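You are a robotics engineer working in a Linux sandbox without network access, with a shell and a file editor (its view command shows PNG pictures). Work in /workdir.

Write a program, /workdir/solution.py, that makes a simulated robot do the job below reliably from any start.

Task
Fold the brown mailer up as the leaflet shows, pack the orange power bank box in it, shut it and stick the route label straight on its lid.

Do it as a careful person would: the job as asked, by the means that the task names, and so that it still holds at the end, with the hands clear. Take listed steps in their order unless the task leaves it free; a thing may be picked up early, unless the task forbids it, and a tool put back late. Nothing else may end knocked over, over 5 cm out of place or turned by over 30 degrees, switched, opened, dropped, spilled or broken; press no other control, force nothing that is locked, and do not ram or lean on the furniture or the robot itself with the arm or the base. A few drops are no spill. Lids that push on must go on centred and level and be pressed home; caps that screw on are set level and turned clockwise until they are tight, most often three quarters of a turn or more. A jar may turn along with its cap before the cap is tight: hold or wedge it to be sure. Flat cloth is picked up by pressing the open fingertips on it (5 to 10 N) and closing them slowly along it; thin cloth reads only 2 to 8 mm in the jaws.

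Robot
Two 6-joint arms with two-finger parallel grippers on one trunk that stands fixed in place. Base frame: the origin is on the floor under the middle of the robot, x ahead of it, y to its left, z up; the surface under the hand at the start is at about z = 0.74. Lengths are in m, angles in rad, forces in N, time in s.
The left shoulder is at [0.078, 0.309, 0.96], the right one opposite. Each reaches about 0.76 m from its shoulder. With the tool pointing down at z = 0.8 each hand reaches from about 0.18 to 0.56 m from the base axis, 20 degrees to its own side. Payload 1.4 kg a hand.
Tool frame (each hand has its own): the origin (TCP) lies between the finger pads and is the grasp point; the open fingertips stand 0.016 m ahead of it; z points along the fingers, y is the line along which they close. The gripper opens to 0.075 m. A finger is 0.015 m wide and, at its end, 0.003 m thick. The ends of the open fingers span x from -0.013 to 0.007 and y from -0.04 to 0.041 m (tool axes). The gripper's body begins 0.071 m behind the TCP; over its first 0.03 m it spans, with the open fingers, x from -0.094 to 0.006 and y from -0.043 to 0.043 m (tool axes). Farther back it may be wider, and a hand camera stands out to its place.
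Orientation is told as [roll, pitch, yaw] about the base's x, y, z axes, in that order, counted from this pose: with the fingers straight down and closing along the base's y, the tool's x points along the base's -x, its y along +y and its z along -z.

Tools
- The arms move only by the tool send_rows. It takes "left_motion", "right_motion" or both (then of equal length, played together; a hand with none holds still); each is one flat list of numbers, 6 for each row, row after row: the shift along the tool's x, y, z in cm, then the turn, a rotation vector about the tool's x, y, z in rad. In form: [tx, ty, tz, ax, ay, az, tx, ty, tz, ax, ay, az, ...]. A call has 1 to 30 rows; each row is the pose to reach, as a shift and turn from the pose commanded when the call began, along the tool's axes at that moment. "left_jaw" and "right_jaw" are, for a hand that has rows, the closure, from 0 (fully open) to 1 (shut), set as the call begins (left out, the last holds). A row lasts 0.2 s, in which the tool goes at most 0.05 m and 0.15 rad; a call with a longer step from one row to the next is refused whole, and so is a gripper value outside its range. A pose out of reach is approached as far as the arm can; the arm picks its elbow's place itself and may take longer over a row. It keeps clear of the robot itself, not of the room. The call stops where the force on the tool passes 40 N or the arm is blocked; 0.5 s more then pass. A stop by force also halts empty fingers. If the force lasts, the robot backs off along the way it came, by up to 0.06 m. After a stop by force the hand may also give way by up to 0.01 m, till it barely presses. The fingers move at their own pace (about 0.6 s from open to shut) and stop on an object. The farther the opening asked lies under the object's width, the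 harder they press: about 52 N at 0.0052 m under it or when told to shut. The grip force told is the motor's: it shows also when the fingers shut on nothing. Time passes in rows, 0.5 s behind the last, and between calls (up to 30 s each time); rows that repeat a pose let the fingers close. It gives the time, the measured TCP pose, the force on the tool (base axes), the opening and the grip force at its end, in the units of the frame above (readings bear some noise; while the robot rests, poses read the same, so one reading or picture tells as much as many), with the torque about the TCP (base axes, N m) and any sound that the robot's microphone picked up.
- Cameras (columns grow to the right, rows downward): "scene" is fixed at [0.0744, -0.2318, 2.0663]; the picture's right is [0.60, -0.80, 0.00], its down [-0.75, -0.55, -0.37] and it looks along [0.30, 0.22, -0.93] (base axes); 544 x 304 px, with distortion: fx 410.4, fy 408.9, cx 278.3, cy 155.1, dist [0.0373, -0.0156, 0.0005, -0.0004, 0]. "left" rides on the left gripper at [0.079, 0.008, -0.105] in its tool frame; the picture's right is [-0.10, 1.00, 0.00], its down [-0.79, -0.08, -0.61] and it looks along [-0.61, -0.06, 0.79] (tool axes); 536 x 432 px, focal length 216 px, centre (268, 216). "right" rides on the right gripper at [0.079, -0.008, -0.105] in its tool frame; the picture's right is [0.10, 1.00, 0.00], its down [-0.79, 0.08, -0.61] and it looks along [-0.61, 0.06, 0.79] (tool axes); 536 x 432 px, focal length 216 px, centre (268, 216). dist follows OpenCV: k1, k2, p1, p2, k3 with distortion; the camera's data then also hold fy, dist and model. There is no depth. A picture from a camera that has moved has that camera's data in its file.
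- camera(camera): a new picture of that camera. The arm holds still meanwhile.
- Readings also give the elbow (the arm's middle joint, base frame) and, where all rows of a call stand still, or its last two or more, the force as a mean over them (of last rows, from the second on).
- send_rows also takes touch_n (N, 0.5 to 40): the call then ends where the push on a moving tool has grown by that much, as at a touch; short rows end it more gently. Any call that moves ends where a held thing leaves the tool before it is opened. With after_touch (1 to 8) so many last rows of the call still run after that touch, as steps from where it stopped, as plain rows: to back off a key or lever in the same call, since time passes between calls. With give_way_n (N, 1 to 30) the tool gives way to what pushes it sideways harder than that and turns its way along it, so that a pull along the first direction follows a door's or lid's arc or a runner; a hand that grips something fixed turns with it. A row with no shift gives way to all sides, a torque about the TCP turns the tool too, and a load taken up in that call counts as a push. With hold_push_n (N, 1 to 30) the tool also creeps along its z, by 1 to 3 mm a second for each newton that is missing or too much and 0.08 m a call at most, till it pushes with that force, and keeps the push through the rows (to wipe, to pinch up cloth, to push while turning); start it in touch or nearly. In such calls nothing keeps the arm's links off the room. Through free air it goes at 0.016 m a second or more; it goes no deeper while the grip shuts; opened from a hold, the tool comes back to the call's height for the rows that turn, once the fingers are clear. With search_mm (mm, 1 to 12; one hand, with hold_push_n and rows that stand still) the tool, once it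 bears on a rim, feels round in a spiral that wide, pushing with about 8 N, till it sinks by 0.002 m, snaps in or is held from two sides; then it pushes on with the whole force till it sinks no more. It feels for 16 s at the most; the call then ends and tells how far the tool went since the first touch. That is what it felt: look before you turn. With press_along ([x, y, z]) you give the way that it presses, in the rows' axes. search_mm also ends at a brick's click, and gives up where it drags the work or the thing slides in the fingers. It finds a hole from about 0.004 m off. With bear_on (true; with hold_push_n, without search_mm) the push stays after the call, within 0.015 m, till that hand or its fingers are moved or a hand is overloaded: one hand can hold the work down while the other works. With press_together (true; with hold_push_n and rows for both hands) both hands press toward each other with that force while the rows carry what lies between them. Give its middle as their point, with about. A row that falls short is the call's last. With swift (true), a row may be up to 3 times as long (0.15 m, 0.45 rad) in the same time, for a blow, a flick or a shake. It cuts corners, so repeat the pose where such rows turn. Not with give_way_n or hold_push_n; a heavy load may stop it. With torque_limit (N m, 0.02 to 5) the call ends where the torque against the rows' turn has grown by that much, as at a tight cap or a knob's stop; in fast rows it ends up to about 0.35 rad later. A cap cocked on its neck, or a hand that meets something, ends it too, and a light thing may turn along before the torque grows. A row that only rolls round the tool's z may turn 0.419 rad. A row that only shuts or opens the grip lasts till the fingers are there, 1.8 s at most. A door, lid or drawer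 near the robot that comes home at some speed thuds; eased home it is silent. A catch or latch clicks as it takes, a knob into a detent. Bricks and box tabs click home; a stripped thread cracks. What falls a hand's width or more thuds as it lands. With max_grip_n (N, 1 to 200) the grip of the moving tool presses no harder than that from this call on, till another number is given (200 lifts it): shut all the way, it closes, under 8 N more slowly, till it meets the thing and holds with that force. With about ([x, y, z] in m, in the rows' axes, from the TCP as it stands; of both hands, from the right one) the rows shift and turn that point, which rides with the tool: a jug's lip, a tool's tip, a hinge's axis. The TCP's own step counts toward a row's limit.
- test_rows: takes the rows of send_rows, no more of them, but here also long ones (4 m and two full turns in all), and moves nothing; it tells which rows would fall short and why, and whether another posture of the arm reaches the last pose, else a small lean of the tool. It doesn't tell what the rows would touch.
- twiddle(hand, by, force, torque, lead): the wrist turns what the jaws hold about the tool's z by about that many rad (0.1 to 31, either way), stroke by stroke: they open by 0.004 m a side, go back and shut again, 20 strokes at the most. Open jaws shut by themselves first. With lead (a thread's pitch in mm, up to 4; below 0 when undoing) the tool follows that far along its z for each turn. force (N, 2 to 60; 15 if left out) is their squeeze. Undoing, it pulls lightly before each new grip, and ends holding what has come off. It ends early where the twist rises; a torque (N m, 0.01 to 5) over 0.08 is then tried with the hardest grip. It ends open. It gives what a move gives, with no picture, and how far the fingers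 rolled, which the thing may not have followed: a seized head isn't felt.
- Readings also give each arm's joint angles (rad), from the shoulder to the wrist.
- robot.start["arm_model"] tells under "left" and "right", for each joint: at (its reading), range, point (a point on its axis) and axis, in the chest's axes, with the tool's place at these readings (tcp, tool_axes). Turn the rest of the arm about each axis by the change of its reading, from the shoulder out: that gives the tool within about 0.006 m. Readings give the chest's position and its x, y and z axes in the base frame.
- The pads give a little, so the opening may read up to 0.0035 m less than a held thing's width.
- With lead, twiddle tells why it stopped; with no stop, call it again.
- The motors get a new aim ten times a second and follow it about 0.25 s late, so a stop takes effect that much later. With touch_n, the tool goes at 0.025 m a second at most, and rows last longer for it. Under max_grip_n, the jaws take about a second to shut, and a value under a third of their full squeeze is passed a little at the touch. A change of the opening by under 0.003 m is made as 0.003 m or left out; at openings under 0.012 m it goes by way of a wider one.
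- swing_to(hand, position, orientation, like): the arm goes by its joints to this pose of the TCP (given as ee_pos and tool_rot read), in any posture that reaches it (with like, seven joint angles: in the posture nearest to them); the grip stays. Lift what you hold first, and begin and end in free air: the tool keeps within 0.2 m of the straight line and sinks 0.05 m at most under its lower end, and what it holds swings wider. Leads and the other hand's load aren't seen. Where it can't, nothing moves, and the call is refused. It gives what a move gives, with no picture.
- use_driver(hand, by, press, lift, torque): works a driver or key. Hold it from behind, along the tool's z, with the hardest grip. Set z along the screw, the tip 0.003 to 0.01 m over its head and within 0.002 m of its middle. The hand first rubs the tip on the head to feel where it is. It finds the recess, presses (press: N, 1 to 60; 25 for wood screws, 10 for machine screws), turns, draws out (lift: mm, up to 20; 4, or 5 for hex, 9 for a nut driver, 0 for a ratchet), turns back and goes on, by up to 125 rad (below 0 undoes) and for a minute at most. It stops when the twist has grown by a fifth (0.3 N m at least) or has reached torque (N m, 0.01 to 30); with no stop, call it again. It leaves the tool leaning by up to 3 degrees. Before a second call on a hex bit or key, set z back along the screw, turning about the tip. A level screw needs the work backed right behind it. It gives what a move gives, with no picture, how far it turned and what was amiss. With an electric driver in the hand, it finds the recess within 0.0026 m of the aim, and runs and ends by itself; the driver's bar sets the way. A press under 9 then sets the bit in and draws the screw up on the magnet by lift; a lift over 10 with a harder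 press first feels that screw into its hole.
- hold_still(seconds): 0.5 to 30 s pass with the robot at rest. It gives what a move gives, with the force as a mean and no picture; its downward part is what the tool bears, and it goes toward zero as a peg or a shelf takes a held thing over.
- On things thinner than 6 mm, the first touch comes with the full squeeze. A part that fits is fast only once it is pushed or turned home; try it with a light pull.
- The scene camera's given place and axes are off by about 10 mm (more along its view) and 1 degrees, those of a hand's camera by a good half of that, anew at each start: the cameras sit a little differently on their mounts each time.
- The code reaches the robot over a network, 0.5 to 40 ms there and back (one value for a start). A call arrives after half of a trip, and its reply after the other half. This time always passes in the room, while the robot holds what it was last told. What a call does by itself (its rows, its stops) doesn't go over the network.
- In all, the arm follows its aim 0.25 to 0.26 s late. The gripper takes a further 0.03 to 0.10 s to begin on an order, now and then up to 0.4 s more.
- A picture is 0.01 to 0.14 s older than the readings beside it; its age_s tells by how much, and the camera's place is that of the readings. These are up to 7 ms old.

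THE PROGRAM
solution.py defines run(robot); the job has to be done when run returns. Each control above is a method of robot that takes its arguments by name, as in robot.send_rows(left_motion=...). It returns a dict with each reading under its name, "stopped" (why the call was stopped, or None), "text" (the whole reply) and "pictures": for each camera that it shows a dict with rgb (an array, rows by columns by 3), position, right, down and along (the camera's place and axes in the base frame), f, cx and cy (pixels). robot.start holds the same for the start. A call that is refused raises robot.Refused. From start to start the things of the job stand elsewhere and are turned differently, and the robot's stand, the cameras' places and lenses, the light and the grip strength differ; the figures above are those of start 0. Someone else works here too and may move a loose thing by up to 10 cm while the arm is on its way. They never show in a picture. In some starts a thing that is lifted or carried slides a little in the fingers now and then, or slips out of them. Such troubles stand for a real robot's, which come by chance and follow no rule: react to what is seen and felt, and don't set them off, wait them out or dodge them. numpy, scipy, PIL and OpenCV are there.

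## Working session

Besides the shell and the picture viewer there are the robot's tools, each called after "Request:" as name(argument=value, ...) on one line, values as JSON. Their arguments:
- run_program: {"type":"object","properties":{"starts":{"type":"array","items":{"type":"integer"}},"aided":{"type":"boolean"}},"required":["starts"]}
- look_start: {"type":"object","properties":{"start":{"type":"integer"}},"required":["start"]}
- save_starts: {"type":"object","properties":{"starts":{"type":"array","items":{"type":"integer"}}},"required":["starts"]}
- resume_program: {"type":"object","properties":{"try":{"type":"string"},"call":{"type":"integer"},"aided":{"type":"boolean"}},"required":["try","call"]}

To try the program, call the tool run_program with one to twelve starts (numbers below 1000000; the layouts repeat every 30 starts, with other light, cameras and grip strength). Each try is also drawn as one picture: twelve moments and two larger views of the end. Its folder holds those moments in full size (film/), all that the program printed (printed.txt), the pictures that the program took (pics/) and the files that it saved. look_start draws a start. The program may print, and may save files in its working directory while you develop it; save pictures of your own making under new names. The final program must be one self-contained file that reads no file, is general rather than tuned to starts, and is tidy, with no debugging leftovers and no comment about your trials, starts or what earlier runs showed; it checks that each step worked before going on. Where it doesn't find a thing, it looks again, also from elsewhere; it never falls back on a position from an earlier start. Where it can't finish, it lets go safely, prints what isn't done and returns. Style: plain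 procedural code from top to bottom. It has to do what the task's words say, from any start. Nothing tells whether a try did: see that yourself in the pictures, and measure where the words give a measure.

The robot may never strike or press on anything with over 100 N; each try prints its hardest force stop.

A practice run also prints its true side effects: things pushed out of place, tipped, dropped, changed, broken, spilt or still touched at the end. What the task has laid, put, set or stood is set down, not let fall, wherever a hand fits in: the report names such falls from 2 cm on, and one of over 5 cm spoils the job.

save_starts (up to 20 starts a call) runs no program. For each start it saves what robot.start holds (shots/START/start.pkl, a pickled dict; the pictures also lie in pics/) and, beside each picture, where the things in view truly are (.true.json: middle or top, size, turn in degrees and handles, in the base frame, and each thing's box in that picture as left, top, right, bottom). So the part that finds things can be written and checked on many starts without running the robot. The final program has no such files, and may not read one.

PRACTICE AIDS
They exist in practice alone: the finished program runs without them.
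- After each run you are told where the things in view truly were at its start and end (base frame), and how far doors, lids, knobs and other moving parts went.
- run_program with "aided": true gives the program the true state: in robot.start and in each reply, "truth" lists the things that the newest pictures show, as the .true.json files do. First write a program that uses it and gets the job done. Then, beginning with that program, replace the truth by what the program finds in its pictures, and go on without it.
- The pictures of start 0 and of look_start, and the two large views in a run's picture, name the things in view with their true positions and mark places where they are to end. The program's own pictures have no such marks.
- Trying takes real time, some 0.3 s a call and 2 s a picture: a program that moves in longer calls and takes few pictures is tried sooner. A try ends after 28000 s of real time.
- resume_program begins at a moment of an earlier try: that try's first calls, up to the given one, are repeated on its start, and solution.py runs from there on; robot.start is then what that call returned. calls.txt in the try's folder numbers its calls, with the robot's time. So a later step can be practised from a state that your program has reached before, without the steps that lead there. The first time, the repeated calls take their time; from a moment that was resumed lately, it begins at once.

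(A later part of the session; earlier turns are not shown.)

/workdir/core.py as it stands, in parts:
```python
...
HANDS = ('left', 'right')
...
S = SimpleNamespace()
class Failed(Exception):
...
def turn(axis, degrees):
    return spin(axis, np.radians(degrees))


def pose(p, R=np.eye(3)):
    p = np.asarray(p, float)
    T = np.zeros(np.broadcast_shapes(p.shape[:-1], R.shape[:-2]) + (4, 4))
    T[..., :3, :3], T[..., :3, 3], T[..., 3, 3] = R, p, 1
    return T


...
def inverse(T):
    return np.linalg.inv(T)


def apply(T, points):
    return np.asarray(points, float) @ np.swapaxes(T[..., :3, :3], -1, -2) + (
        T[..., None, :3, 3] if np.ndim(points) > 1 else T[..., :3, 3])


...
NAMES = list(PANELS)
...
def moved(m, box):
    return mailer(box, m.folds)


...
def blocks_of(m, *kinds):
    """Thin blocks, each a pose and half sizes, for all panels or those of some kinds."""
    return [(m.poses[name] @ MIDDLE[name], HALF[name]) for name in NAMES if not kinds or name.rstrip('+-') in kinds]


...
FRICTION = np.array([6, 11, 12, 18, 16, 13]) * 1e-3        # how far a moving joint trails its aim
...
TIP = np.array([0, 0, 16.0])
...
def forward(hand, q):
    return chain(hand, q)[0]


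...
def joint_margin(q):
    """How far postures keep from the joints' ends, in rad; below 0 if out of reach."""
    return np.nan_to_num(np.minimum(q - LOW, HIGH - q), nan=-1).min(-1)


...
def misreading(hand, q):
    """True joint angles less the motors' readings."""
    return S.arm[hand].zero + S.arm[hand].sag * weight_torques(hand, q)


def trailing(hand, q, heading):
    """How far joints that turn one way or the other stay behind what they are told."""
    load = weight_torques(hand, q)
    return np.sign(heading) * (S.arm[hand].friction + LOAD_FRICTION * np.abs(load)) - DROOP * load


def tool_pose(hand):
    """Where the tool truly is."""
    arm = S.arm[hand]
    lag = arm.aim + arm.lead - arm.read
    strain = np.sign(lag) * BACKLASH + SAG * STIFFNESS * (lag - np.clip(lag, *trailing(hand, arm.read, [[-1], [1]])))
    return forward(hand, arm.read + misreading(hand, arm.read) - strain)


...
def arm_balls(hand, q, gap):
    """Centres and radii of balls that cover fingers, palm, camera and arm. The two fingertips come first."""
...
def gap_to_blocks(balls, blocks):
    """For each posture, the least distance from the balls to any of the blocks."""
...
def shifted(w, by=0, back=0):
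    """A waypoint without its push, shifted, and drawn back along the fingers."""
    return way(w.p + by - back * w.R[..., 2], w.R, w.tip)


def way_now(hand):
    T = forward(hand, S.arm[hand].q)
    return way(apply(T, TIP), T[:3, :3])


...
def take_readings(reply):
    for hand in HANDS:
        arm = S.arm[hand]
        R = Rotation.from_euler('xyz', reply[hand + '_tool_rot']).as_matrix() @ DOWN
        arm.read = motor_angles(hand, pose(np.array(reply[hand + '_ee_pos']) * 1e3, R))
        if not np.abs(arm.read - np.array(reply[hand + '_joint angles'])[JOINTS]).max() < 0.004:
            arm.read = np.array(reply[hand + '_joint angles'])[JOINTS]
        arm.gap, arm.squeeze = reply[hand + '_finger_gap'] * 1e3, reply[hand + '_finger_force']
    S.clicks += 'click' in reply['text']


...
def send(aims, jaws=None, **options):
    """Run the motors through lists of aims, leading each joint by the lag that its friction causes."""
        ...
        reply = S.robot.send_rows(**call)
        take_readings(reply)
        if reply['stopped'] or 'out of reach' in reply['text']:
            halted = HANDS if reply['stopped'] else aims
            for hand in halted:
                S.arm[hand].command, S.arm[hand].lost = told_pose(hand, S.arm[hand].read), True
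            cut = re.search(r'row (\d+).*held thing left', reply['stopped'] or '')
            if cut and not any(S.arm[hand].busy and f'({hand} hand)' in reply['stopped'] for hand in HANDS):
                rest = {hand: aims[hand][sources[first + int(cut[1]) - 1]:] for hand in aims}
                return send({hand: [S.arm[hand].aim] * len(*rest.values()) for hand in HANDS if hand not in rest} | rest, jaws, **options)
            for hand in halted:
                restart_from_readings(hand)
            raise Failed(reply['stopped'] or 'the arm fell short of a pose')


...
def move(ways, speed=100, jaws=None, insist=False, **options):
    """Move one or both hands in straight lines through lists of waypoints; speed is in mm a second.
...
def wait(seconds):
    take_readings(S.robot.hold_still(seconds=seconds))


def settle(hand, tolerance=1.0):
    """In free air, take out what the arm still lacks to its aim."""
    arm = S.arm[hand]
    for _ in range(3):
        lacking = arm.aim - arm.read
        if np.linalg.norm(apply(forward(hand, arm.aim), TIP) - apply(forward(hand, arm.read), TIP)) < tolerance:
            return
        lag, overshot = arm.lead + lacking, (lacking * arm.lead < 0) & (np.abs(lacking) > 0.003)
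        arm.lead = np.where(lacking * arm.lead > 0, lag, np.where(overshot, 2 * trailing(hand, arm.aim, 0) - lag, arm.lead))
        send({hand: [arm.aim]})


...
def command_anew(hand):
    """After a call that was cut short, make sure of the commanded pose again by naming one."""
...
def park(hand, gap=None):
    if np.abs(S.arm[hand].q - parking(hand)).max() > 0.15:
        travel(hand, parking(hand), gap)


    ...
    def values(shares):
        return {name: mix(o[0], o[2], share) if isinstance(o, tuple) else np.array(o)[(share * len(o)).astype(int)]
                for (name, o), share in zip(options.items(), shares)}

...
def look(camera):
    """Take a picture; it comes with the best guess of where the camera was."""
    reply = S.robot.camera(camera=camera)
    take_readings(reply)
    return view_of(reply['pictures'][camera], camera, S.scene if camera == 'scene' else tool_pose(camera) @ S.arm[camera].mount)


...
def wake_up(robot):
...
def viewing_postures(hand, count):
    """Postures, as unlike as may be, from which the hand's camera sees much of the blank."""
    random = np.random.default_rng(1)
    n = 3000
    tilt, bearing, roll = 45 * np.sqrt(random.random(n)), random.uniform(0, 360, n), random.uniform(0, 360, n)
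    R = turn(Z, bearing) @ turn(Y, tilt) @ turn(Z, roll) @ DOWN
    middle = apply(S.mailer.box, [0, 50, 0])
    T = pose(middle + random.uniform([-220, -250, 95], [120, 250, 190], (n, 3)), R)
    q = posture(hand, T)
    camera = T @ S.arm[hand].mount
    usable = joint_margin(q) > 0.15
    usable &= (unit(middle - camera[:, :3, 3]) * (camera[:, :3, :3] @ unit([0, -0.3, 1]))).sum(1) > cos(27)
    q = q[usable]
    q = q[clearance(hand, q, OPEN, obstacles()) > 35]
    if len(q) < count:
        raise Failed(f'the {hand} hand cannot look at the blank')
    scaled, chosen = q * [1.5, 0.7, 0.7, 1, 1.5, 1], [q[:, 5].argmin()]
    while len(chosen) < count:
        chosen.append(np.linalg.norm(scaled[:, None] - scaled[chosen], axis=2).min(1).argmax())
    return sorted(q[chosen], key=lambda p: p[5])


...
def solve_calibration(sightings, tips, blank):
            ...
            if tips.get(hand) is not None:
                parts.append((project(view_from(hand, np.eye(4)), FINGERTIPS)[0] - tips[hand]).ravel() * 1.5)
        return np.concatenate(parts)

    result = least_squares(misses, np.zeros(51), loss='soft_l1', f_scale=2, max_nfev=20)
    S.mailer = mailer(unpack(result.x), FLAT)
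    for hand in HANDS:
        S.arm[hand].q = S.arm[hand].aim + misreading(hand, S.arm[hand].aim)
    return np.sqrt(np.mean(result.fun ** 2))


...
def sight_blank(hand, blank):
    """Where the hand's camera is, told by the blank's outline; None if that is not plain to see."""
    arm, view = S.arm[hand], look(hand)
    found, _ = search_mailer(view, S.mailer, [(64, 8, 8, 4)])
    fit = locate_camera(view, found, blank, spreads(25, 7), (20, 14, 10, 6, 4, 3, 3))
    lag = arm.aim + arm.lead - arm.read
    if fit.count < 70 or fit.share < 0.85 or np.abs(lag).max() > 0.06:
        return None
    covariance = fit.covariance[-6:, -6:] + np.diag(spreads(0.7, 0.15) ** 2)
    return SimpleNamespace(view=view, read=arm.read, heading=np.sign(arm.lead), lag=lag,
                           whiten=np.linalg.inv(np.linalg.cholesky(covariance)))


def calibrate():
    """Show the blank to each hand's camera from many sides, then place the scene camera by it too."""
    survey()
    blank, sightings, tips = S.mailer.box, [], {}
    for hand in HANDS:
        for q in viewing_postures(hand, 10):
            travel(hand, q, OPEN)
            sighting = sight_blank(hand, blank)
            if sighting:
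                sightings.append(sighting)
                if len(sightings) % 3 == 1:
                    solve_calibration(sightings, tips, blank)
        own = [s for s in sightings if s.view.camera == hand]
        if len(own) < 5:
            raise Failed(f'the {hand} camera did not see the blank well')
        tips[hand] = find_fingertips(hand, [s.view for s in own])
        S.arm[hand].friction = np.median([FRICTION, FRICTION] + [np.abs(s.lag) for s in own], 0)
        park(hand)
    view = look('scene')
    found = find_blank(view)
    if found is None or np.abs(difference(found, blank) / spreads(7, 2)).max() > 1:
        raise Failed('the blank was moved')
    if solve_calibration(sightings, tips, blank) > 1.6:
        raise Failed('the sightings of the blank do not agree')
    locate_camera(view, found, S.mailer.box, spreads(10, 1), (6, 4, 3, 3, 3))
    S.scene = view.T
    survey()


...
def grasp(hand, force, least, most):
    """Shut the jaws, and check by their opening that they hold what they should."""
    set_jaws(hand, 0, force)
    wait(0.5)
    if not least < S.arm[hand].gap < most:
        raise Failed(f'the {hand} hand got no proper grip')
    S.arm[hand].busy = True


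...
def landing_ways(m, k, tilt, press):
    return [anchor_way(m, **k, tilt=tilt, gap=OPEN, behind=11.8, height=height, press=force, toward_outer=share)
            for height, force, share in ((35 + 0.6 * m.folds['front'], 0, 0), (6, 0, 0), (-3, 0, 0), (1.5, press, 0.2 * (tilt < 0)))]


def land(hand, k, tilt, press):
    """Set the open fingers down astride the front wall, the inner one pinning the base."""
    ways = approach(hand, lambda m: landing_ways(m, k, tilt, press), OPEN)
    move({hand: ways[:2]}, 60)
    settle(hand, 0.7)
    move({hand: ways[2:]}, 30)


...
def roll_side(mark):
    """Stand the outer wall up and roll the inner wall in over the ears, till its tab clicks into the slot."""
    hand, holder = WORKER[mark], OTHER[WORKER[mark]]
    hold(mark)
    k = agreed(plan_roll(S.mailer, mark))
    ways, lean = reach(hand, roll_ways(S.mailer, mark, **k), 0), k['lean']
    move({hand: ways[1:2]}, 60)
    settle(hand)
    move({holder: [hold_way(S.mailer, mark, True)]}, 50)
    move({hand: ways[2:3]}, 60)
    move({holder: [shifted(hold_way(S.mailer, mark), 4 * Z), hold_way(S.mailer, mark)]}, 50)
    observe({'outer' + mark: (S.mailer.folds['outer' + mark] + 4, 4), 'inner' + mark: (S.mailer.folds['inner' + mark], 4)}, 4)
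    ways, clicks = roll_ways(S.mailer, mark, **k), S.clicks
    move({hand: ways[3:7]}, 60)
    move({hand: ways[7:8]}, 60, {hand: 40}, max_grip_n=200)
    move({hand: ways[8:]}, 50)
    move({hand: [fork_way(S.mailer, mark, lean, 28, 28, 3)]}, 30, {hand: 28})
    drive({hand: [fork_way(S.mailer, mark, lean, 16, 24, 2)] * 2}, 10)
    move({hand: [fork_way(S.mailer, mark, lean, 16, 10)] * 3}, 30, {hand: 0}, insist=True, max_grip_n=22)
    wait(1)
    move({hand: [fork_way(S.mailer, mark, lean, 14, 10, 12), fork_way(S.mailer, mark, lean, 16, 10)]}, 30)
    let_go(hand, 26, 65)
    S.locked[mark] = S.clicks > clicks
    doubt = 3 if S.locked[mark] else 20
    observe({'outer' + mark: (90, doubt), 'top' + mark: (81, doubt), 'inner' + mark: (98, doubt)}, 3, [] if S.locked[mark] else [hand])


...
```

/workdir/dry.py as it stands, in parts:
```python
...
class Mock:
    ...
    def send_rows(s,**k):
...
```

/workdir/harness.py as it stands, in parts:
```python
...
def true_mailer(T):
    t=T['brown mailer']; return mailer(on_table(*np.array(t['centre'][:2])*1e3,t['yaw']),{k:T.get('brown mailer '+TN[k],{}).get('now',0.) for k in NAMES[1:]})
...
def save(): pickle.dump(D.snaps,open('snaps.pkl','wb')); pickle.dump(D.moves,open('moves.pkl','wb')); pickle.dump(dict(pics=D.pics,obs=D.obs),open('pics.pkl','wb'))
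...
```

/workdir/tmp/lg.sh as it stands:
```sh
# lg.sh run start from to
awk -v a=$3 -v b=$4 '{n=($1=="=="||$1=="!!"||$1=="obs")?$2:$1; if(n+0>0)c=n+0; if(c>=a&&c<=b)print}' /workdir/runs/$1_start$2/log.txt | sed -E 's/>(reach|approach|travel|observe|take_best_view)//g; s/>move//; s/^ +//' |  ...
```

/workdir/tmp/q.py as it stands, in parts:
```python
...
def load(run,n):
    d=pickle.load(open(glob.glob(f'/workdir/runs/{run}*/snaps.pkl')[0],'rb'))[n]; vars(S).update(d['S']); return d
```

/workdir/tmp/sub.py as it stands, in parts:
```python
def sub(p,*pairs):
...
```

```bash
cd /workdir; PYTHONPATH=tmp python - <<'E'
from sub import sub
sub('c_',("""                rest = {hand: aims[hand][sources[first + int(cut[1]) - 1]:] for hand in aims}
                return send({hand: [S.arm[hand].aim] * len(*rest.values()) for hand in HANDS if hand not in rest} | rest, jaws, **options)
""","""                for hand in HANDS:
                    if hand not in aims and S.arm[hand].busy:
                        send({hand: [S.arm[hand].aim]})
                return send({hand: aims[hand][sources[first + int(cut[1]) - 1]:] for hand in aims}, jaws, **options)
"""))
sub('f_',("usable = joint_margin(q) > 0.15\n","usable = (joint_margin(q) > 0.15) & (q[:, 2] > 0.75)\n"),
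("return np.sqrt(np.mean(result.fun ** 2))","return np.sqrt(np.mean(np.minimum(result.fun ** 2, 16)))"),
("    arm, view = S.arm[hand], look(hand)\n","    wait(0.5)\n    arm, view = S.arm[hand], look(hand)\n"),
("""    lag = arm.aim + arm.lead - arm.read
    if fit.count < 70 or fit.share < 0.85 or np.abs(lag).max() > 0.06:
""","""    excess = np.sign(arm.lead) * (arm.aim + arm.lead - arm.read - trailing(hand, arm.aim, arm.lead))
    if fit.count < 70 or fit.share < 0.85 or np.abs(excess).max() > 0.04:
"""),
("heading=np.sign(arm.lead), lag=lag,","heading=np.sign(arm.lead), excess=excess,"),
("S.arm[hand].friction = np.median([FRICTION, FRICTION] + [np.abs(s.lag) for s in own], 0)","S.arm[hand].friction = S.arm[hand].friction + 0.75 * np.median([s.excess for s in own], 0)"))
sub('h_',("(6, 0, 0), (-3, 0, 0)","(9, 0, 0), (-3, 0, 0)"),("settle(hand, 0.7)","settle(hand)"))
sub('c_',("def settle(hand, tolerance=1.0):","def settle(hand):"),("< tolerance:","< 1.5:"),("    for _ in range(3):\n        lacking","    for _ in range(2):\n        lacking"))
E
python build.py
cat > solution.py <<'E'
import sys; sys.path.insert(0,'/workdir')
import core
from core import *
def run(robot):
    wake_up(robot)
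    for h in HANDS: park(h)
    def err(t):
        wait(0.5); a=S.arm['left']; print(t,(apply(forward('left',a.read),TIP)-apply(forward('left',a.aim),TIP)).round(1))
    def up(d): move({'left':[shifted(way_now('left'),d*Z)]})
    move({'left':[shifted(way_now('left'),150*X-100*Z)]}); up(30); err('start')
    up(20); err('plain')
    command_anew('right'); up(20); err('after right swing')
    up(20); err('again')
    r=robot.send_rows(right_motion=[0,0,1,0,0,0]); up(20); err('after right rows')
    r=robot.send_rows(right_motion=[0,0,4,0,0,0,0,0,8,0,0,0],touch_n=0.5); print(r['stopped']); up(20); err('after right touch')
E
```

```text
(no output)
```

Request:
run_program(starts=[1])

```text
start 1: the program crashed; ended at 20 s after 18 calls; force stops 0; side effects: none; picture: runs/078_start1/film.png
truly, at the start (base frame, m): brown mailer middle [0.452, 0.021, 0.741], turned 172.0 degrees; orange power bank box middle [0.334, 0.255, 0.755], turned 118.0 degrees; brown mailer inside top [0.452, 0.017, 0.743], turned 172.0 degrees; route label middle [0.536, -0.284, 0.815], turned -67.0 degrees; brown mailer tuck flap middle [0.421, -0.213, 0.741], turned to -0.0 degrees (shut 90.0, open 0.0); brown mailer right lid wing middle [0.333, -0.125, 0.741], turned to 0.0 degrees (shut 90.0, open 0.0); label feeder middle [0.579, -0.266, 0.777], turned -67.0 degrees; brown mailer lid middle [0.431, -0.138, 0.741], turned to -0.0 degrees (shut 90.0, open 0.0)
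truly, at the end (base frame, m): brown mailer middle [0.452, 0.021, 0.741], turned 172.0 degrees; orange power bank box middle [0.334, 0.255, 0.755], turned 118.0 degrees; brown mailer inside top [0.452, 0.017, 0.743], turned 172.0 degrees; route label middle [0.536, -0.284, 0.815], turned -67.0 degrees; brown mailer tuck flap middle [0.421, -0.213, 0.741], turned to -0.0 degrees (shut 90.0, open 0.0)
truly, parts that move: brown mailer tuck flap turns from 90 (shut) to 0 (open) degrees: -0 at the start, -0 to -0 on the way, -0 at the end; brown mailer right lid wing turns from 90 (shut) to 0 (open) degrees: 0 at the start, 0 to 0 on the way, 0 at the end; brown mailer lid turns from 90 (shut) to 0 (open) degrees: -0 at the start, -0 to -0 on the way, -0 at the end; brown mailer right front ear turns from 90 (shut) to 0 (open) degrees: -0 at the start, -0 to -0 on the way, -0 at the end; brown mailer front wall turns from 90 (shut) to 0 (open) degrees: 0 at the start, 0 to 0 on the way, 0 at the end
start [ 0.9 -1.9  1.9]
plain [ 1.3 -2.4  1.7]
after right swing [ 1.9 -2.8  1.9]
again [ 2.5 -2.4  0.6]
after right rows [ 5.9 -0.5 -0.2]
stopped in row 1 (right hand): the force on the tool changed by as much as was asked; the commanded pose now lies on the row's line, as far along as the tool got
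Traceback (most recent call last):
  File "solution.py", line 15, in run
    r=robot.send_rows(right_motion=[0,0,4,0,0,0,0,0,8,0,0,0],touch_n=0.5); print(r['stopped']); up(20); err('after right touch')
                                                                                                ~~^^^^
  File "solution.py", line 9, in up
    def up(d): move({'left':[shifted(way_now('left'),d*Z)]})
               ~~~~^^^^^^^^^^^^^^^^^^^^^^^^^^^^^^^^^^^^^^^^^
  File "/workdir/core.py", line 480, in move
    raise Failed(f'the {hand} hand cannot reach {np.round(w.p)}')
core.Failed: the left hand cannot reach [ 351.  500. 1005.]
```

```bash
cd /workdir; grep -n 'measured one' runs/076_start1/log.txt | cut -c1-60| head -3; bash tmp/lg.sh 076 1 266 350 150
```

```text
383:!! 430 roll_side went wrong: stopped in row 1 (left hand
421:!! 471 roll_side went wrong: stopped in row 1 (left hand
obs 267 sl err(0,-1,0) 
== 267 fold_ear front ear- at (409,23,-85) t=466 cpu=35
268 fold_ear:1872>hold>seize>make_room>park l(-495,-170,233)e(-3,1,-1)g45/0 
269 fold_ear:1872>hold>seize r(53,-71,76)e(-5,-3,-2)g45/0 
obs 271 sr err(1,-1,0) 
272 fold_ear:1872>hold>seize r(52,-61,35)e(-5,-2,-3)g45/0 
273 fold_ear:1872>hold>seize>grasp>set_jaws r(51,-56,35)e(-1,1,-2)g3/27 box(-2,-3,1)
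274 fold_ear:1872>hold>seize>grasp>wait 
275 fold_ear:1872>hold r(49,-52,36)e(0,2,-1)g3/27 fr=90
plan 25 rise_out=53 rise=54 lean=0 roll_out=-3 roll=15
276 fold_ear:1874 l(-159,-71,56)e(-5,0,-4)g0/38 
obs 279 slr err(1,1,-0) 
280 fold_ear:1875 l(-110,-38,17)e(-9,1,-2)g0/39 ba=84 fe-=43 box(3,4,-1)
281 fold_ear:1876>drive l(-97,-28,19)e(-5,1,-1)g0/38 fe-=74
282 fold_ear:1876>drive l(-82,-20,20)e(2,-0,-0)g0/38 fe-=105
283 fold_ear:1876>drive l(-70,-30,17)e(-4,-1,-2)g0/38 fe-=138
284 fold_ear:1876>drive l(-62,-39,18)e(-5,1,-2)g0/38 fe-=162
285 fold_ear:1876>drive l(-59,-36,20)e(-2,-1,0)g0/38 fe-=158
286 fold_ear:1877>wait 
287 fold_ear:1878 l(-141,-22,40)e(0,1,-0)g0/38 fe-=91
288 fold_ear:1879 l(-107,-1,80)e(-2,1,-3)g0/39 
obs 291 slr err(-0,-1,0) fe-91/87
== 291 fold_ear back ear- at (409,22,-85) t=510 cpu=37
plan 23 rise_out=53 rise=55 lean=16 roll_out=12 roll=39
292 fold_ear:1874 l(-146,96,53)e(-3,-1,-1)g0/39 
obs 295 slr err(0,-1,0) 
296 fold_ear:1875 l(-106,20,19)e(-9,1,-3)g0/38 ba=86 be-=65 box(-1,-3,1)
297 fold_ear:1876>drive l(-93,18,20)e(-5,1,-3)g0/38 be-=84
298 fold_ear:1876>drive l(-79,21,24)e(-0,-0,1)g0/38 ba=83 be-=110
299 fold_ear:1876>drive l(-66,30,26)e(5,-1,4)g0/39 ba=77 be-=133
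300 fold_ear:1876>drive l(-59,42,26)e(8,2,4)g0/38 ba=75 be-=156
301 fold_ear:1876>drive l(-58,39,24)e(5,1,2)g0/39 be-=151
302 fold_ear:1877>wait 
303 fold_ear:1878 l(-142,24,41)e(0,4,-2)g0/39 be-=88
304 fold_ear:1879 l(-89,-22,143)e(-1,0,-1)g0/38 
obs 307 slr err(-1,-1,-0) 
== 307 nudge_back at (408,23,-84) t=538 cpu=38
plan 21 rise=20 lean=13 roll=-13
308 nudge_back:1899 l(-123,83,39)e(-1,-2,-0)g0/38 
309 nudge_back:1900 l(-67,54,40)e(-6,2,-5)g0/38 fr=93 ba=93 box(-1,-3,1) tilt2
310 nudge_back:1901>wait tilt2
311 nudge_back:1902 l(-125,92,39)e(3,3,1)g0/38 fr=91 ba=88
obs 314 slr err(-1,-0,0) 
== 314 roll_side - at (406,24,-83) t=551 cpu=38
plan 16 rise=40 lean_out=0 lean=35
315 roll_side:1943 l(-234,-3,34)e(-3,1,-3)g0/39 
316 roll_side:1944 l(-228,-5,4)e(-5,0,-2)g0/39 
317 roll_side:1945>settle l(-226,-2,4)e(-2,-1,-1)g0/38 
318 roll_side:1945>settle l(-227,1,5)e(1,-0,-1)g0/38 
319 roll_side:1945>settle l(-227,-0,6)e(-0,0,0)g0/39 
320 roll_side:1946 r(49,-59,64)e(-4,-4,-4)g3/26 fr=61 ba=84 box(4,-6,1) tilt16
321 roll_side:1947 l(-206,-0,-0)e(-1,5,-4)g0/38 ou-=2 box(7,6,-1) tilt14
322 roll_side:1948 r(49,-52,36)e(-2,-10,-2)g3/27 fr=90 to-=3 in-=3
obs 325 slr err(-1,-0,0) 
326 roll_side:1951 l(-123,-6,87)e(-6,0,-4)g0/38 ou-=66 to-=6 in-=5
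327 roll_side:1952 l(-106,-8,58)e(-8,2,-6)g40/0 ou-=86 to-=4 in-=3
328 roll_side:1953 l(-68,4,45)e(5,-4,0)g40/1 be-=91 ou-=90 to-=90 in-=30
329 roll_side:1954 l(-75,-1,25)e(-0,-3,-4)g29/1 be-=89 in-=64
330 roll_side:1955>drive l(-78,-0,14)e(-0,-2,-3)g29/0 to-=92 in-=70
331 roll_side:1955>drive l(-79,0,16)e(0,-1,-2)g29/0 
332 roll_side:1956 l(-84,-1,18)e(-0,-1,1)g9/19 fe-=90 to-=70 in-=110
333 roll_side:1957>wait 
334 roll_side:1958 l(-85,-1,17)e(-1,0,-1)g9/35 
335 roll_side:1959>let_go>set_jaws l(-84,1,18)e(1,-1,0)g26/1 in-=98
336 roll_side:1959>let_go l(-87,-34,70)e(1,3,-0)g26/0 be-=88 ou-=58 to-=52 in-=63
337 roll_side:1962 l(-103,-24,111)e(-2,2,-2)g26/0 ou-=51
obs 340 slr err(0,0,-0) 
== 340 nudge_back at (405,14,-83) t=583 cpu=40
plan 22 rise=21 lean=16 roll=-13
341 nudge_back:1899 l(-124,78,42)e(-1,-1,-1)g0/40 
342 nudge_back:1900 l(-68,55,41)e(-4,1,-4)g0/40 fr=93 ba=93 box(-1,-4,1) tilt2
343 nudge_back:1901>wait tilt2
344 nudge_back:1902 l(-125,83,43)e(1,2,-0)g0/40 fr=90 ba=88
obs 347 slr err(-0,0,-0) 
== 347 roll_side - at (403,14,-82) t=596 cpu=40
plan 16 rise=40 lean_out=0 lean=35
348 roll_side:1943 l(-233,-2,33)e(-3,-0,-4)g0/40 
349 roll_side:1944 l(-227,-2,4)e(-4,-1,-2)g0/40 
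350 roll_side:1945>settle l(-226,4,4)e(2,-0,-1)g0/40 
```

```bash
cd /workdir; grep -n 'measured one' runs/076_start23/log.txt | cut -c1-60| head -3; bash tmp/lg.sh 076 23 143 216 170
```

```text
87:  117 carry_by_front:1605>gather>set_jaws l(-30,-59,5)e(1
371:!! 388 roll_side went wrong: stopped in row 1 (left hand
411:!! 431 nudge_back went wrong: stopped in row 3 (left han
obs 144 sl err(-0,-1,-0) 
== 144 raise_back at (411,151,-1) t=258 cpu=25
plan 25 along=-28 side=-1 lean=18
plan 14 side=1 lean_out=-35 lean=-30
145 raise_back:1754 l(-29,299,56)e(-3,3,-1)g0/39 
146 raise_back:1755>seize r(-24,-59,80)e(5,1,1)g45/0 
obs 149 slr err(-0,-2,-0) 
150 raise_back:1755>seize r(-22,-57,40)e(7,-0,3)g45/0 
151 raise_back:1755>seize>grasp>set_jaws r(-21,-55,38)e(7,0,1)g3/26 
152 raise_back:1755>seize>grasp>wait 
153 raise_back:1756 r(-20,-81,18)e(9,-4,-0)g3/26 fr=48 box(0,-7,1) tilt22
154 raise_back:1757 l(-31,88,37)e(-5,-1,-2)g0/39 fr=50 tilt23
155 raise_back:1758 r(-24,-64,34)e(8,2,1)g3/26 fr=85 box(4,4,0) tilt24
156 raise_back:1759>set_jaws r(-25,-69,30)e(7,-4,-3)g75/0 fr=83 tilt24
157 raise_back:1760 r(-19,-55,15)e(14,9,10)g75/0 L1:11 ba=16 li=7 ou-=3 tilt14
158 raise_back:1762>look tilt14
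159 raise_back:1762>look tilt14
160 raise_back:1762>look tilt13
fit 89 [0.03, 0.028, 0.007]
obs 160 slr err(-21,2,-0) fr83/68 ba16/50 li7/1
161 raise_back:1763>drive l(-46,81,34)e(-0,-0,-6)g0/40 ba=22 ou+=2 wi-=3 box(-1,3,1) tilt10
162 raise_back:1763>drive l(-44,74,42)e(3,8,-5)g0/39 ba=30 li=3 tilt13
163 raise_back:1763>drive l(-42,65,41)e(-3,4,-8)g0/39 ba=38 box(-3,-8,4) tilt14
164 raise_back:1764>wait tilt14
165 raise_back:1765 l(-20,196,39)e(4,3,-1)g0/40 ba=20 li=1 ou-=1 wi-=1
166 raise_back:1766 r(-26,-62,83)e(9,-6,-8)g75/0 ou+=1
167 raise_back:1768 r(-52,82,182)e(8,-2,-8)g75/0 
fit 341 [0.012, 0.0, 0.044]
fit 388 [0.008, 0.0, 0.031]
obs 173 slrslr err(-0,-2,-0) li1/21
== 173 raise_back at (411,142,5) t=308 cpu=29
plan 25 along=-28 side=-1 lean=22
plan 22 side=1 lean_out=-35 lean=-17
174 raise_back:1754 l(-27,293,56)e(-1,1,-1)g0/40 ba=17 box(0,4,1) tilt17
175 raise_back:1755>seize r(-22,-68,70)e(7,-4,-8)g45/0 fr=81 tilt12
176 raise_back:1755>seize>look tilt12
177 raise_back:1755>seize>look tilt12
178 raise_back:1755>seize>look tilt12
fit 265 [0.03, 0.007, 0.111]
179 raise_back:1755>seize>look tilt12
180 raise_back:1755>seize>look tilt12
181 raise_back:1755>seize>look tilt12
fit 202 [0.035, 0.005, 0.132]
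182 raise_back:1755>seize>park l(-179,371,234)e(0,-1,-0)g0/39 tilt12
183 raise_back:1755>seize>park r(-402,-509,230)e(3,1,-4)g45/0 box(14,-39,13) tilt17
184 raise_back:1755>seize>look tilt17
obs 184 slrslrs err(-1,3,-0) fr81/92? ba17/-9? li0/11
!! 184 raise_back went wrong: the mailer was moved
185 back_off:1392 l(-97,443,235)e(-1,0,1)g0/40 tilt17
186 back_off:1392 r(-402,-509,229)e(3,0,-5)g65/0 tilt17
187 take_stock:1417 r(-4,11,83)e(4,-1,-1)g65/0 fr=78 tilt17
188 take_stock:1417>look tilt17
189 take_stock:1417>look tilt17
obs 189 sr err(2,8,-1) fr78/100 ba17/-1 li0/-6
== 189 carry_by_front (390,180,0) at (427,118,17) t=332 cpu=33
190 carry_by_front:1605>seize>make_room>park r(-403,-509,229)e(3,1,-5)g65/0 tilt17
191 carry_by_front:1605>seize l(-25,-21,79)e(-4,-4,0)g46/0 box(-6,-11,-2) tilt14
192 carry_by_front:1605>seize>look tilt14
193 carry_by_front:1605>seize>look tilt14
obs 193 sl err(3,3,0) fr78/94 ba16/-0
!! 193 carry_by_front went wrong: the mailer was moved
194 back_off:1392 l(-25,-10,79)e(-2,-4,1)g66/0 fr=76 box(1,-12,2) tilt16
195 back_off:1394 l(-22,-0,129)e(-2,-0,-5)g66/0 tilt17
196 back_off:1392 r(-397,-488,231)e(3,1,-3)g75/0 tilt17
197 take_stock:1417 l(13,48,69)e(-1,2,-1)g66/0 tilt17
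198 take_stock:1417>look tilt17
199 take_stock:1417>look tilt17
obs 199 sl err(1,-2,-0) fr76/88 ba16/-1
== 199 carry_by_front (410,60,-10) at (431,85,18) t=351 cpu=36
200 carry_by_front:1605>seize>make_room>park l(-91,464,235)e(-1,1,1)g66/0 tilt17
201 carry_by_front:1605>seize r(-13,-75,80)e(4,3,1)g45/0 fr=79 box(-3,20,-6) tilt17
202 carry_by_front:1605>seize>look tilt17
203 carry_by_front:1605>seize>look tilt17
obs 203 sr err(4,1,-0) fr79/90 ba16/-1
!! 203 carry_by_front went wrong: the mailer was moved
204 back_off:1392 l(-136,434,235)e(-2,0,1)g75/0 tilt17
205 back_off:1392 r(-12,-82,81)e(4,3,2)g65/0 box(-1,7,-0) tilt17
206 back_off:1394 r(-24,-89,127)e(4,-1,-8)g65/0 tilt17
207 take_stock:1417 r(-26,2,90)e(6,-5,-8)g65/0 tilt17
208 take_stock:1417>look tilt17
209 take_stock:1417>look tilt17
obs 209 sr err(2,9,-1) fr80/100 ba16/-14 li0/14
== 209 raise_back at (419,120,11) t=370 cpu=38
plan 6 along=-28 side=-1 lean=30
plan 19 side=1 lean_out=-15 lean=-19
210 raise_back:1754 l(-23,305,55)e(-3,-2,-1)g0/35 tilt17
211 raise_back:1755>seize r(-21,-33,81)e(7,-3,3)g45/0 tilt17
212 raise_back:1755>seize>look tilt17
213 raise_back:1755>seize>look tilt17
214 raise_back:1755>seize>look tilt17
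obs 214 slr err(1,-0,-0) fr80/91 ba16/-5 li0/6
!! 214 raise_back went wrong: the mailer was moved
215 back_off:1392 l(-22,305,55)e(-2,-1,-2)g0/34 tilt17
216 back_off:1394 l(-30,343,87)e(0,0,-4)g0/35 tilt17
```

```bash
cd /workdir; cat tmp/ov.py | head -60; cat tmp/t_reach.py | head -50
```

```text
import sys; sys.path.insert(0,'/workdir')
from core import *
from PIL import Image,ImageDraw
def overlay(v,m,k=1.5,reach=4,tag=''):
    im=Image.fromarray(v.rgb.astype(np.uint8)); e=visible_edges(v,m); miss,tr=measure_edges(v,e,reach)
    if v.camera=='scene':
        c=project(v,m.box[None,:3,3])[0][0].astype(int); o=c-[67,50]; im=im.crop((*o,*(o+[134,100]))); k*=4
    else: o=np.array([0,0]); im=im.crop((0,0,536,400))
    im=im.resize((int(im.width*k),int(im.height*k)),Image.BICUBIC); d=ImageDraw.Draw(im); d.text((2,2),tag,fill=(255,255,0))
    for p,t in zip((e.pixels+.5-o)*k,tr): d.ellipse([p[0]-1,p[1]-1,p[0]+1,p[1]+1],fill=(0,255,0) if t==1 else (255,255,0) if t else (255,0,0))
    return im
def grid(W,c=2,f='/workdir/tmp/a.png'):
    w,h=W[0].size; O=Image.new('RGB',(w*c,h*((len(W)+c-1)//c)))
    for i,a in enumerate(W): O.paste(a,(i%c*w,i//c*h))
    O.save(f)
import sys; sys.path.insert(0,'/workdir')
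from core import *
import pickle,time
np.set_printoptions(precision=0,suppress=True,linewidth=200)
R=pickle.load(open('/workdir/tmp/rooms.pkl','rb'))
class B: pass
def setup(n):
    b=B(); b.start=pickle.load(open(f'/workdir/shots/{n}/start.pkl','rb')); b.start.setdefault('text',''); wake_up(b); r=R[n]
    S.table=r['table']; S.edges=GRID[S.table].min(0)[:2],GRID[S.table].max(0)[:2]
    S.things=dict(leaflet=(r['leaflet']@LEAFLET_AT,LEAFLET),feeder=(r['label']@FEEDER_AT,FEEDER),bank=(r['bank'],BANK)); S.mailer=mailer(r['box'],FLAT)
    for h in HANDS: S.arm[h].q=parking(h)
    return b
if __name__=='__main__':
  for n in range(12,30):
    b=setup(n); t=time.time(); m=S.mailer; bank=S.things.pop('bank'); out=[]
    v=view_of(b.start['pictures']['scene'],'scene',S.scene); f,sc=search_mailer(v,mailer(on_table(420, 80, 0), FLAT), [(270, 15, 180, 6), (12, 4, 4, 1)]); out.append("%.2f"%sc); locate_camera(v,f,m.box,spreads(10,1),(6,4,3,3,3)); fb=find_bank(v)
    for h in HANDS: p=plan_pinch(m,h); out.append('%s %4.0f lean %3.0f'%(h[0],p.room,p.options['lean']))
    print(n,m.box[:2,3],'%.0f'%yaw_of(m.box),'front',apply(m.box,[0,-81,0])[:2],*out,'edge',S.edges[0][0],'bank',bank[0][:2,3],None if fb is None else (fb-bank[0])[:2,3],'feeder',S.things['feeder'][0][:2,3],'leaf',R[n]['leaflet'][:2,3])
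def why(hand, ways, gap=0, blocks=(), other=None):
    q = posture(hand, np.array([pose_of(w) for w in ways])); aims = motor_aims(hand, q, TIP, np.array([w.push for w in ways]))
    balls, told = arm_balls(hand, q, gap), arm_balls(hand, aims, gap); body = (balls[0][..., 6:, :], balls[1][6:])
    r = dict(joint=150 * np.minimum(joint_margin(q),joint_margin(aims)), elbow=50 * (q[..., 2] - 0.55), trunk=gap_to_trunk(told) - 8, table=gap_to_table(body) + 8, things=gap_to_blocks(balls, obstacles()) - 5, blocks=gap_to_blocks(body, blocks) + 8)
    if other: r['other']=np.minimum(gap_to_balls(balls, other), gap_to_balls(told, other)) - 8
    for k,v in r.items():
        if not np.min(v)>30: print('   ',k,v, np.minimum(q-LOW,HIGH-q).argmin(1) if k=='joint' else '')
```

```bash
cd /workdir; cat > tmp/pv.py <<'E'
"""pv.py run call... : pictures of a run"""
import sys,pickle,cv2,numpy as np
from PIL import Image,ImageDraw
P=pickle.load(open(f'/workdir/runs/{sys.argv[1]}/pics.pkl','rb'))['pics']; W=[]
for n in map(int,sys.argv[2:]):
    p=min(P,key=lambda p:abs(p['n']-n)); im=Image.fromarray(cv2.imdecode(p['picture']['rgb'],1))
    if p['camera']=='scene':
        T=p['T']; c=np.array(p['truth']['brown mailer']['centre'])*1e3; l=(c-T[:3,3])@T[:3,:3]; u=(l[:2]/l[2]*p['picture']['f']+[p['picture']['cx'],p['picture']['cy']]).astype(int)
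        im=im.crop((u[0]-89,u[1]-72,u[0]+89,u[1]+72)).resize((536,432),Image.BICUBIC)
    else: im=im.rotate(180)
    ImageDraw.Draw(im).text((3,3),f"{p['n']} {p['camera']}",fill=(255,255,0)); W.append(im)
c=min(3,len(W)); O=Image.new('RGB',(536*c,432*((len(W)+c-1)//c)))
for i,a in enumerate(W): O.paste(a,(i%c*536,i//c*432))
O.save('/workdir/tmp/a.png')
E
python tmp/pv.py 076_start23 158 159 160
```

```text
(no output)
```

View /workdir/tmp/a.png

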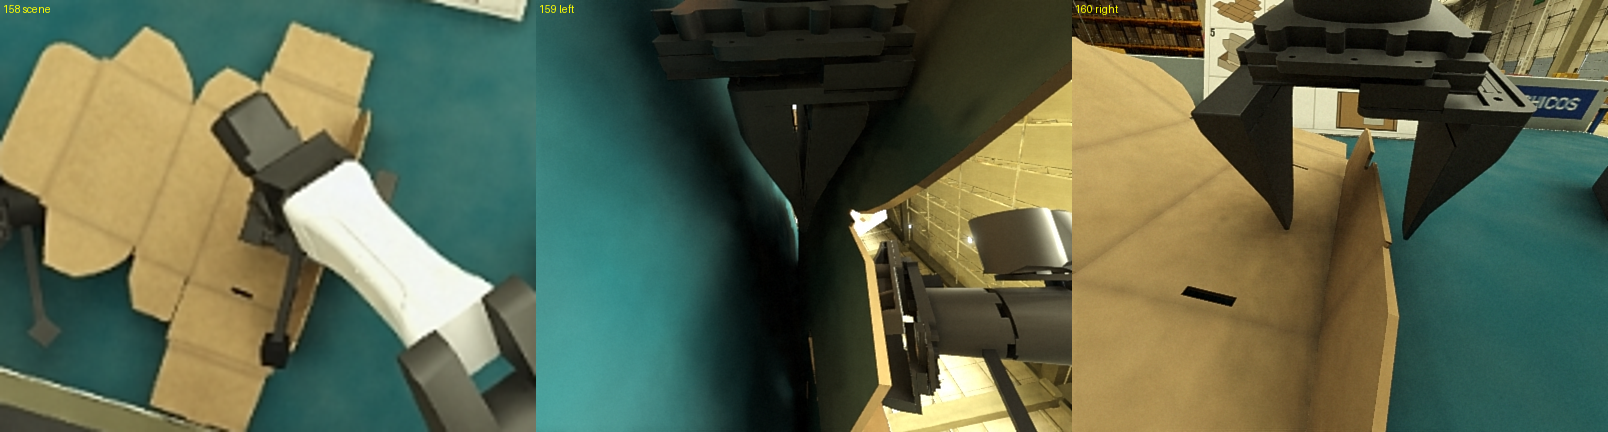

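```bash
cd /workdir; cat > tmp/ct.py <<'E'
"""ct.py run call [tiltaxis]: nearest balls to panels"""
import sys,pickle; sys.path.insert(0,'/workdir')
from core import *
import harness
run,n=sys.argv[1],int(sys.argv[2])
sn=pickle.load(open(f'runs/{run}/snaps.pkl','rb')); vars(S).update(sn[max(k for k in sn if k<=n)]['S'])
P=pickle.load(open(f'runs/{run}/pics.pkl','rb'))['pics']; p=min(P,key=lambda p:abs(p['n']-n)); M=pickle.load(open(f'runs/{run}/moves.pkl','rb'))
print({k:v for k,v in p['truth']['brown mailer'].items()})
m=harness.true_mailer(p['truth']); t=p['truth']['brown mailer']
if len(sys.argv)>3: m=moved(m,pose((t['centre'][2]*1e3-741.5)*Z)@m.box@pose([0,0,0],turn(eval(sys.argv[3]),t['tilt'])))
for h in HANDS:
    mv=[x for x in M if x['hand']==h and x['n']<=n][-1]; q=mv['read']+misreading(h,mv['read']); c,r=arm_balls(h,q,0)
    T=forward(h,q)
    for name,b in zip(NAMES,blocks_of(m)):
        d=np.array([gap_to_blocks((c[i:i+1],r[i:i+1]),[b]) for i in range(len(r))])
        if d.min()<6: print(h,name,[(np.round(apply(inverse(T),c[i])).tolist(),round(float(d[i]))) for i in np.argsort(d)[:3]])
E
python tmp/ct.py 076_start23 158 X; grep -h -A2 '== .*raise_back' runs/075_start*/log.txt runs/076_start{1,4}/log.txt | cut -c1-80
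```

```text
{'name': 'brown mailer', 'centre': [0.415, 0.15, 0.754], 'size': [0.176, 0.103, 0.003], 'yaw': -1.0, 'tilt': 14, 'foot_top_z': [0.74, 0.768]}
left back [([0.0, -2.0, 11.0], -1), ([-2.0, -3.0, -4.0], 0), ([-0.0, 2.0, 11.0], 3)]
left lid [([-12.0, -25.0, -80.0], 0), ([-3.0, -5.0, -24.0], 2), ([-4.0, -10.0, -45.0], 4)]
left wing- [([-12.0, -25.0, -80.0], 0), ([-4.0, -10.0, -45.0], 9), ([-3.0, -5.0, -24.0], 16)]
right front [([-3.0, -5.0, -24.0], -9), ([-14.0, -3.0, -6.0], -8), ([-2.0, -3.0, -4.0], -8)]
== 199 raise_back at (413,78,0) t=336 cpu=27
    plan 25 along=-28 side=-1 lean=0
    plan 23 side=1 lean_out=-31 lean=-15
--
== 157 raise_back at (413,83,-1) t=276 cpu=24
    plan 25 along=-28 side=-1 lean=6
    plan 22 side=1 lean_out=-35 lean=-20
--
== 193 raise_back at (448,79,-3) t=381 cpu=38
    plan 25 along=-28 side=-1 lean=9
    plan 23 side=1 lean_out=-31 lean=-6
--
== 199 raise_back at (408,80,-1) t=343 cpu=28
    plan 25 along=-28 side=-1 lean=0
    plan 23 side=1 lean_out=-33 lean=-16
--
== 196 raise_back at (414,73,2) t=391 cpu=40
    plan 25 along=-28 side=-1 lean=3
    plan 23 side=1 lean_out=-33 lean=-7
```

```bash
cd /workdir; for r in "075 22 207 221" "075 4 201 216" "075 10 165 178" "076 1 207 222" "076 4 204 220"; do echo "-- $r"; bash tmp/lg.sh $r 130 | grep -v 'look\|wait\|grasp'; done
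```

```text
-- 075 22 207 221
207 carry_by_front:1606>seize l(-29,-85,72)e(-0,-2,-1)g45/0 
obs 209 sl err(-1,-1,1) 
210 carry_by_front:1606>seize l(-31,-65,33)e(-2,3,-1)g45/0 
213 carry_by_front:1608>carry l(-29,-53,36)e(1,4,-2)g3/26 fr=89 ba=88 box(-5,-53,-83)
214 carry_by_front:1616>let_go>set_jaws l(-30,-55,32)e(-1,6,-5)g45/0 fr=83
215 carry_by_front:1616>let_go l(-44,-52,82)e(3,-3,0)g45/0 
216 carry_by_front:1617 l(-43,-87,90)e(-1,3,-2)g45/0 
obs 218 sl err(1,-1,1) 
== stop 218 t=393 cpu=32
end 218 t=393 cpu=32
-- 075 4 201 216
202 raise_back:1757 r(-29,-79,16)e(1,-3,-2)g3/27 fr=48 box(-1,-5,1) tilt21
203 raise_back:1758 l(-29,101,45)e(1,8,5)g0/40 fr=51 box(1,-3,-1) tilt24
204 raise_back:1759 r(-30,-63,31)e(2,-6,-2)g3/27 fr=86 box(3,-2,-0) tilt24
205 raise_back:1760>set_jaws r(-31,-54,27)e(1,-7,-6)g75/0 fr=82 box(-1,-9,-0) tilt23
206 raise_back:1761 r(-27,-36,8)e(6,10,3)g75/1 ba=31 li=2 box(-0,4,1) tilt2
obs 209 slr err(0,1,-0) 
210 raise_back:1764>drive l(-34,89,20)e(-6,9,-20)g0/41 ba=36 li=0
211 raise_back:1764>drive l(-25,63,51)e(2,-2,4)g0/40 ba=80
212 raise_back:1764>drive l(-26,49,55)e(1,-1,7)g0/41 ba=95 li=-6
214 raise_back:1766 l(-32,186,35)e(-5,2,-5)g0/41 ba=50 li=-1
215 raise_back:1767 r(-31,-45,84)e(1,0,-6)g75/0 
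216 raise_back:1769 r(-131,25,136)e(1,-2,-6)g75/0 
-- 075 10 165 178
165 carry_by_front:1606>gather>land l(-29,-77,3)e(-1,1,0)g75/0 
166 carry_by_front:1606>gather l(-31,-77,3)e(-5,2,0)g74/0 
167 carry_by_front:1606>gather>set_jaws l(-32,-70,2)e(2,5,-1)g61/1 
168 carry_by_front:1606>gather l(-32,-70,2)e(1,5,-1)g61/0 
169 carry_by_front:1606>gather>set_jaws l(-33,-71,2)e(1,4,-1)g56/5 fr=33
170 carry_by_front:1606>gather l(-33,-70,2)e(-0,4,-1)g56/6 
171 carry_by_front:1606>gather>set_jaws l(-32,-73,2)e(-0,4,-1)g48/1 fr=35 box(0,4,1)
172 carry_by_front:1606>gather l(-32,-73,3)e(-4,2,-0)g48/1 
173 carry_by_front:1606>gather>set_jaws l(-31,-67,2)e(2,5,-1)g36/3 fr=50
174 carry_by_front:1606>gather l(-32,-67,3)e(-7,2,-0)g39/1 fr=48
175 carry_by_front:1606>gather>set_jaws l(-33,-57,2)e(2,6,-1)g18/2 fr=70
176 carry_by_front:1606>gather l(-34,-58,3)e(-3,2,-1)g18/3 box(3,1,0)
-- 076 1 207 222
208 raise_back:1756 r(-30,-79,17)e(-2,-2,-1)g3/27 fr=50 box(-1,-9,0) tilt22
209 raise_back:1757 l(-29,104,40)e(2,9,0)g0/40 ou-=2 box(2,-6,0) tilt23
210 raise_back:1758 r(-33,-61,33)e(-1,-9,-0)g3/26 fr=86 box(1,-3,1) tilt22
211 raise_back:1759>set_jaws r(-34,-49,28)e(-4,-6,-5)g74/0 fr=82 box(-2,-10,0) tilt21
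212 raise_back:1760 r(-26,-31,5)e(4,11,-0)g74/0 L4:10 ba=32 li=5 box(0,4,0)
obs 215 slr err(-1,1,-0) 
216 raise_back:1763>drive l(-30,91,41)e(1,10,1)g0/40 ba=48 li=1
217 raise_back:1763>drive l(-29,57,55)e(1,-9,8)g0/41 ba=86
218 raise_back:1763>drive l(-35,52,40)e(-5,3,-9)g0/40 ba=90 li=-2
220 raise_back:1765 l(-33,183,35)e(-1,0,-4)g0/40 ba=46
221 raise_back:1766 r(-31,-40,85)e(-0,2,-5)g74/0 
222 raise_back:1768 r(-86,45,144)e(-1,1,-6)g74/0 
-- 076 4 204 220
205 raise_back:1756 r(-29,-79,16)e(-1,-2,-2)g3/27 fr=48 box(-1,-4,0) tilt21
206 raise_back:1757 l(-20,109,35)e(13,14,-4)g0/37 box(5,-8,-1) tilt22
207 raise_back:1758 r(-30,-62,34)e(2,-12,0)g3/27 fr=84 ou-=2 box(-0,-5,-0) tilt20
208 raise_back:1759>set_jaws r(-33,-44,28)e(-6,-7,-6)g75/0 fr=83 ou-=1 box(-4,-13,-1) tilt19
209 raise_back:1760 r(-25,-29,4)e(3,9,-1)g75/0 ba=29 li=6 box(0,5,1)
obs 212 slr err(-1,2,-0) 
213 raise_back:1763>drive l(-26,90,20)e(2,9,-20)g0/37 ba=36 li=1
214 raise_back:1763>drive l(-28,67,39)e(1,-1,-8)g0/37 ba=74
215 raise_back:1763>drive l(-27,52,47)e(2,-0,-2)g0/37 ba=93 li=-6
217 raise_back:1765 l(-27,186,26)e(1,1,-13)g0/38 ba=48 li=-1
218 raise_back:1766 r(-26,-34,85)e(1,2,-5)g75/0 
219 raise_back:1768 r(-54,51,87)e(-2,-3,-7)g75/0 
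```

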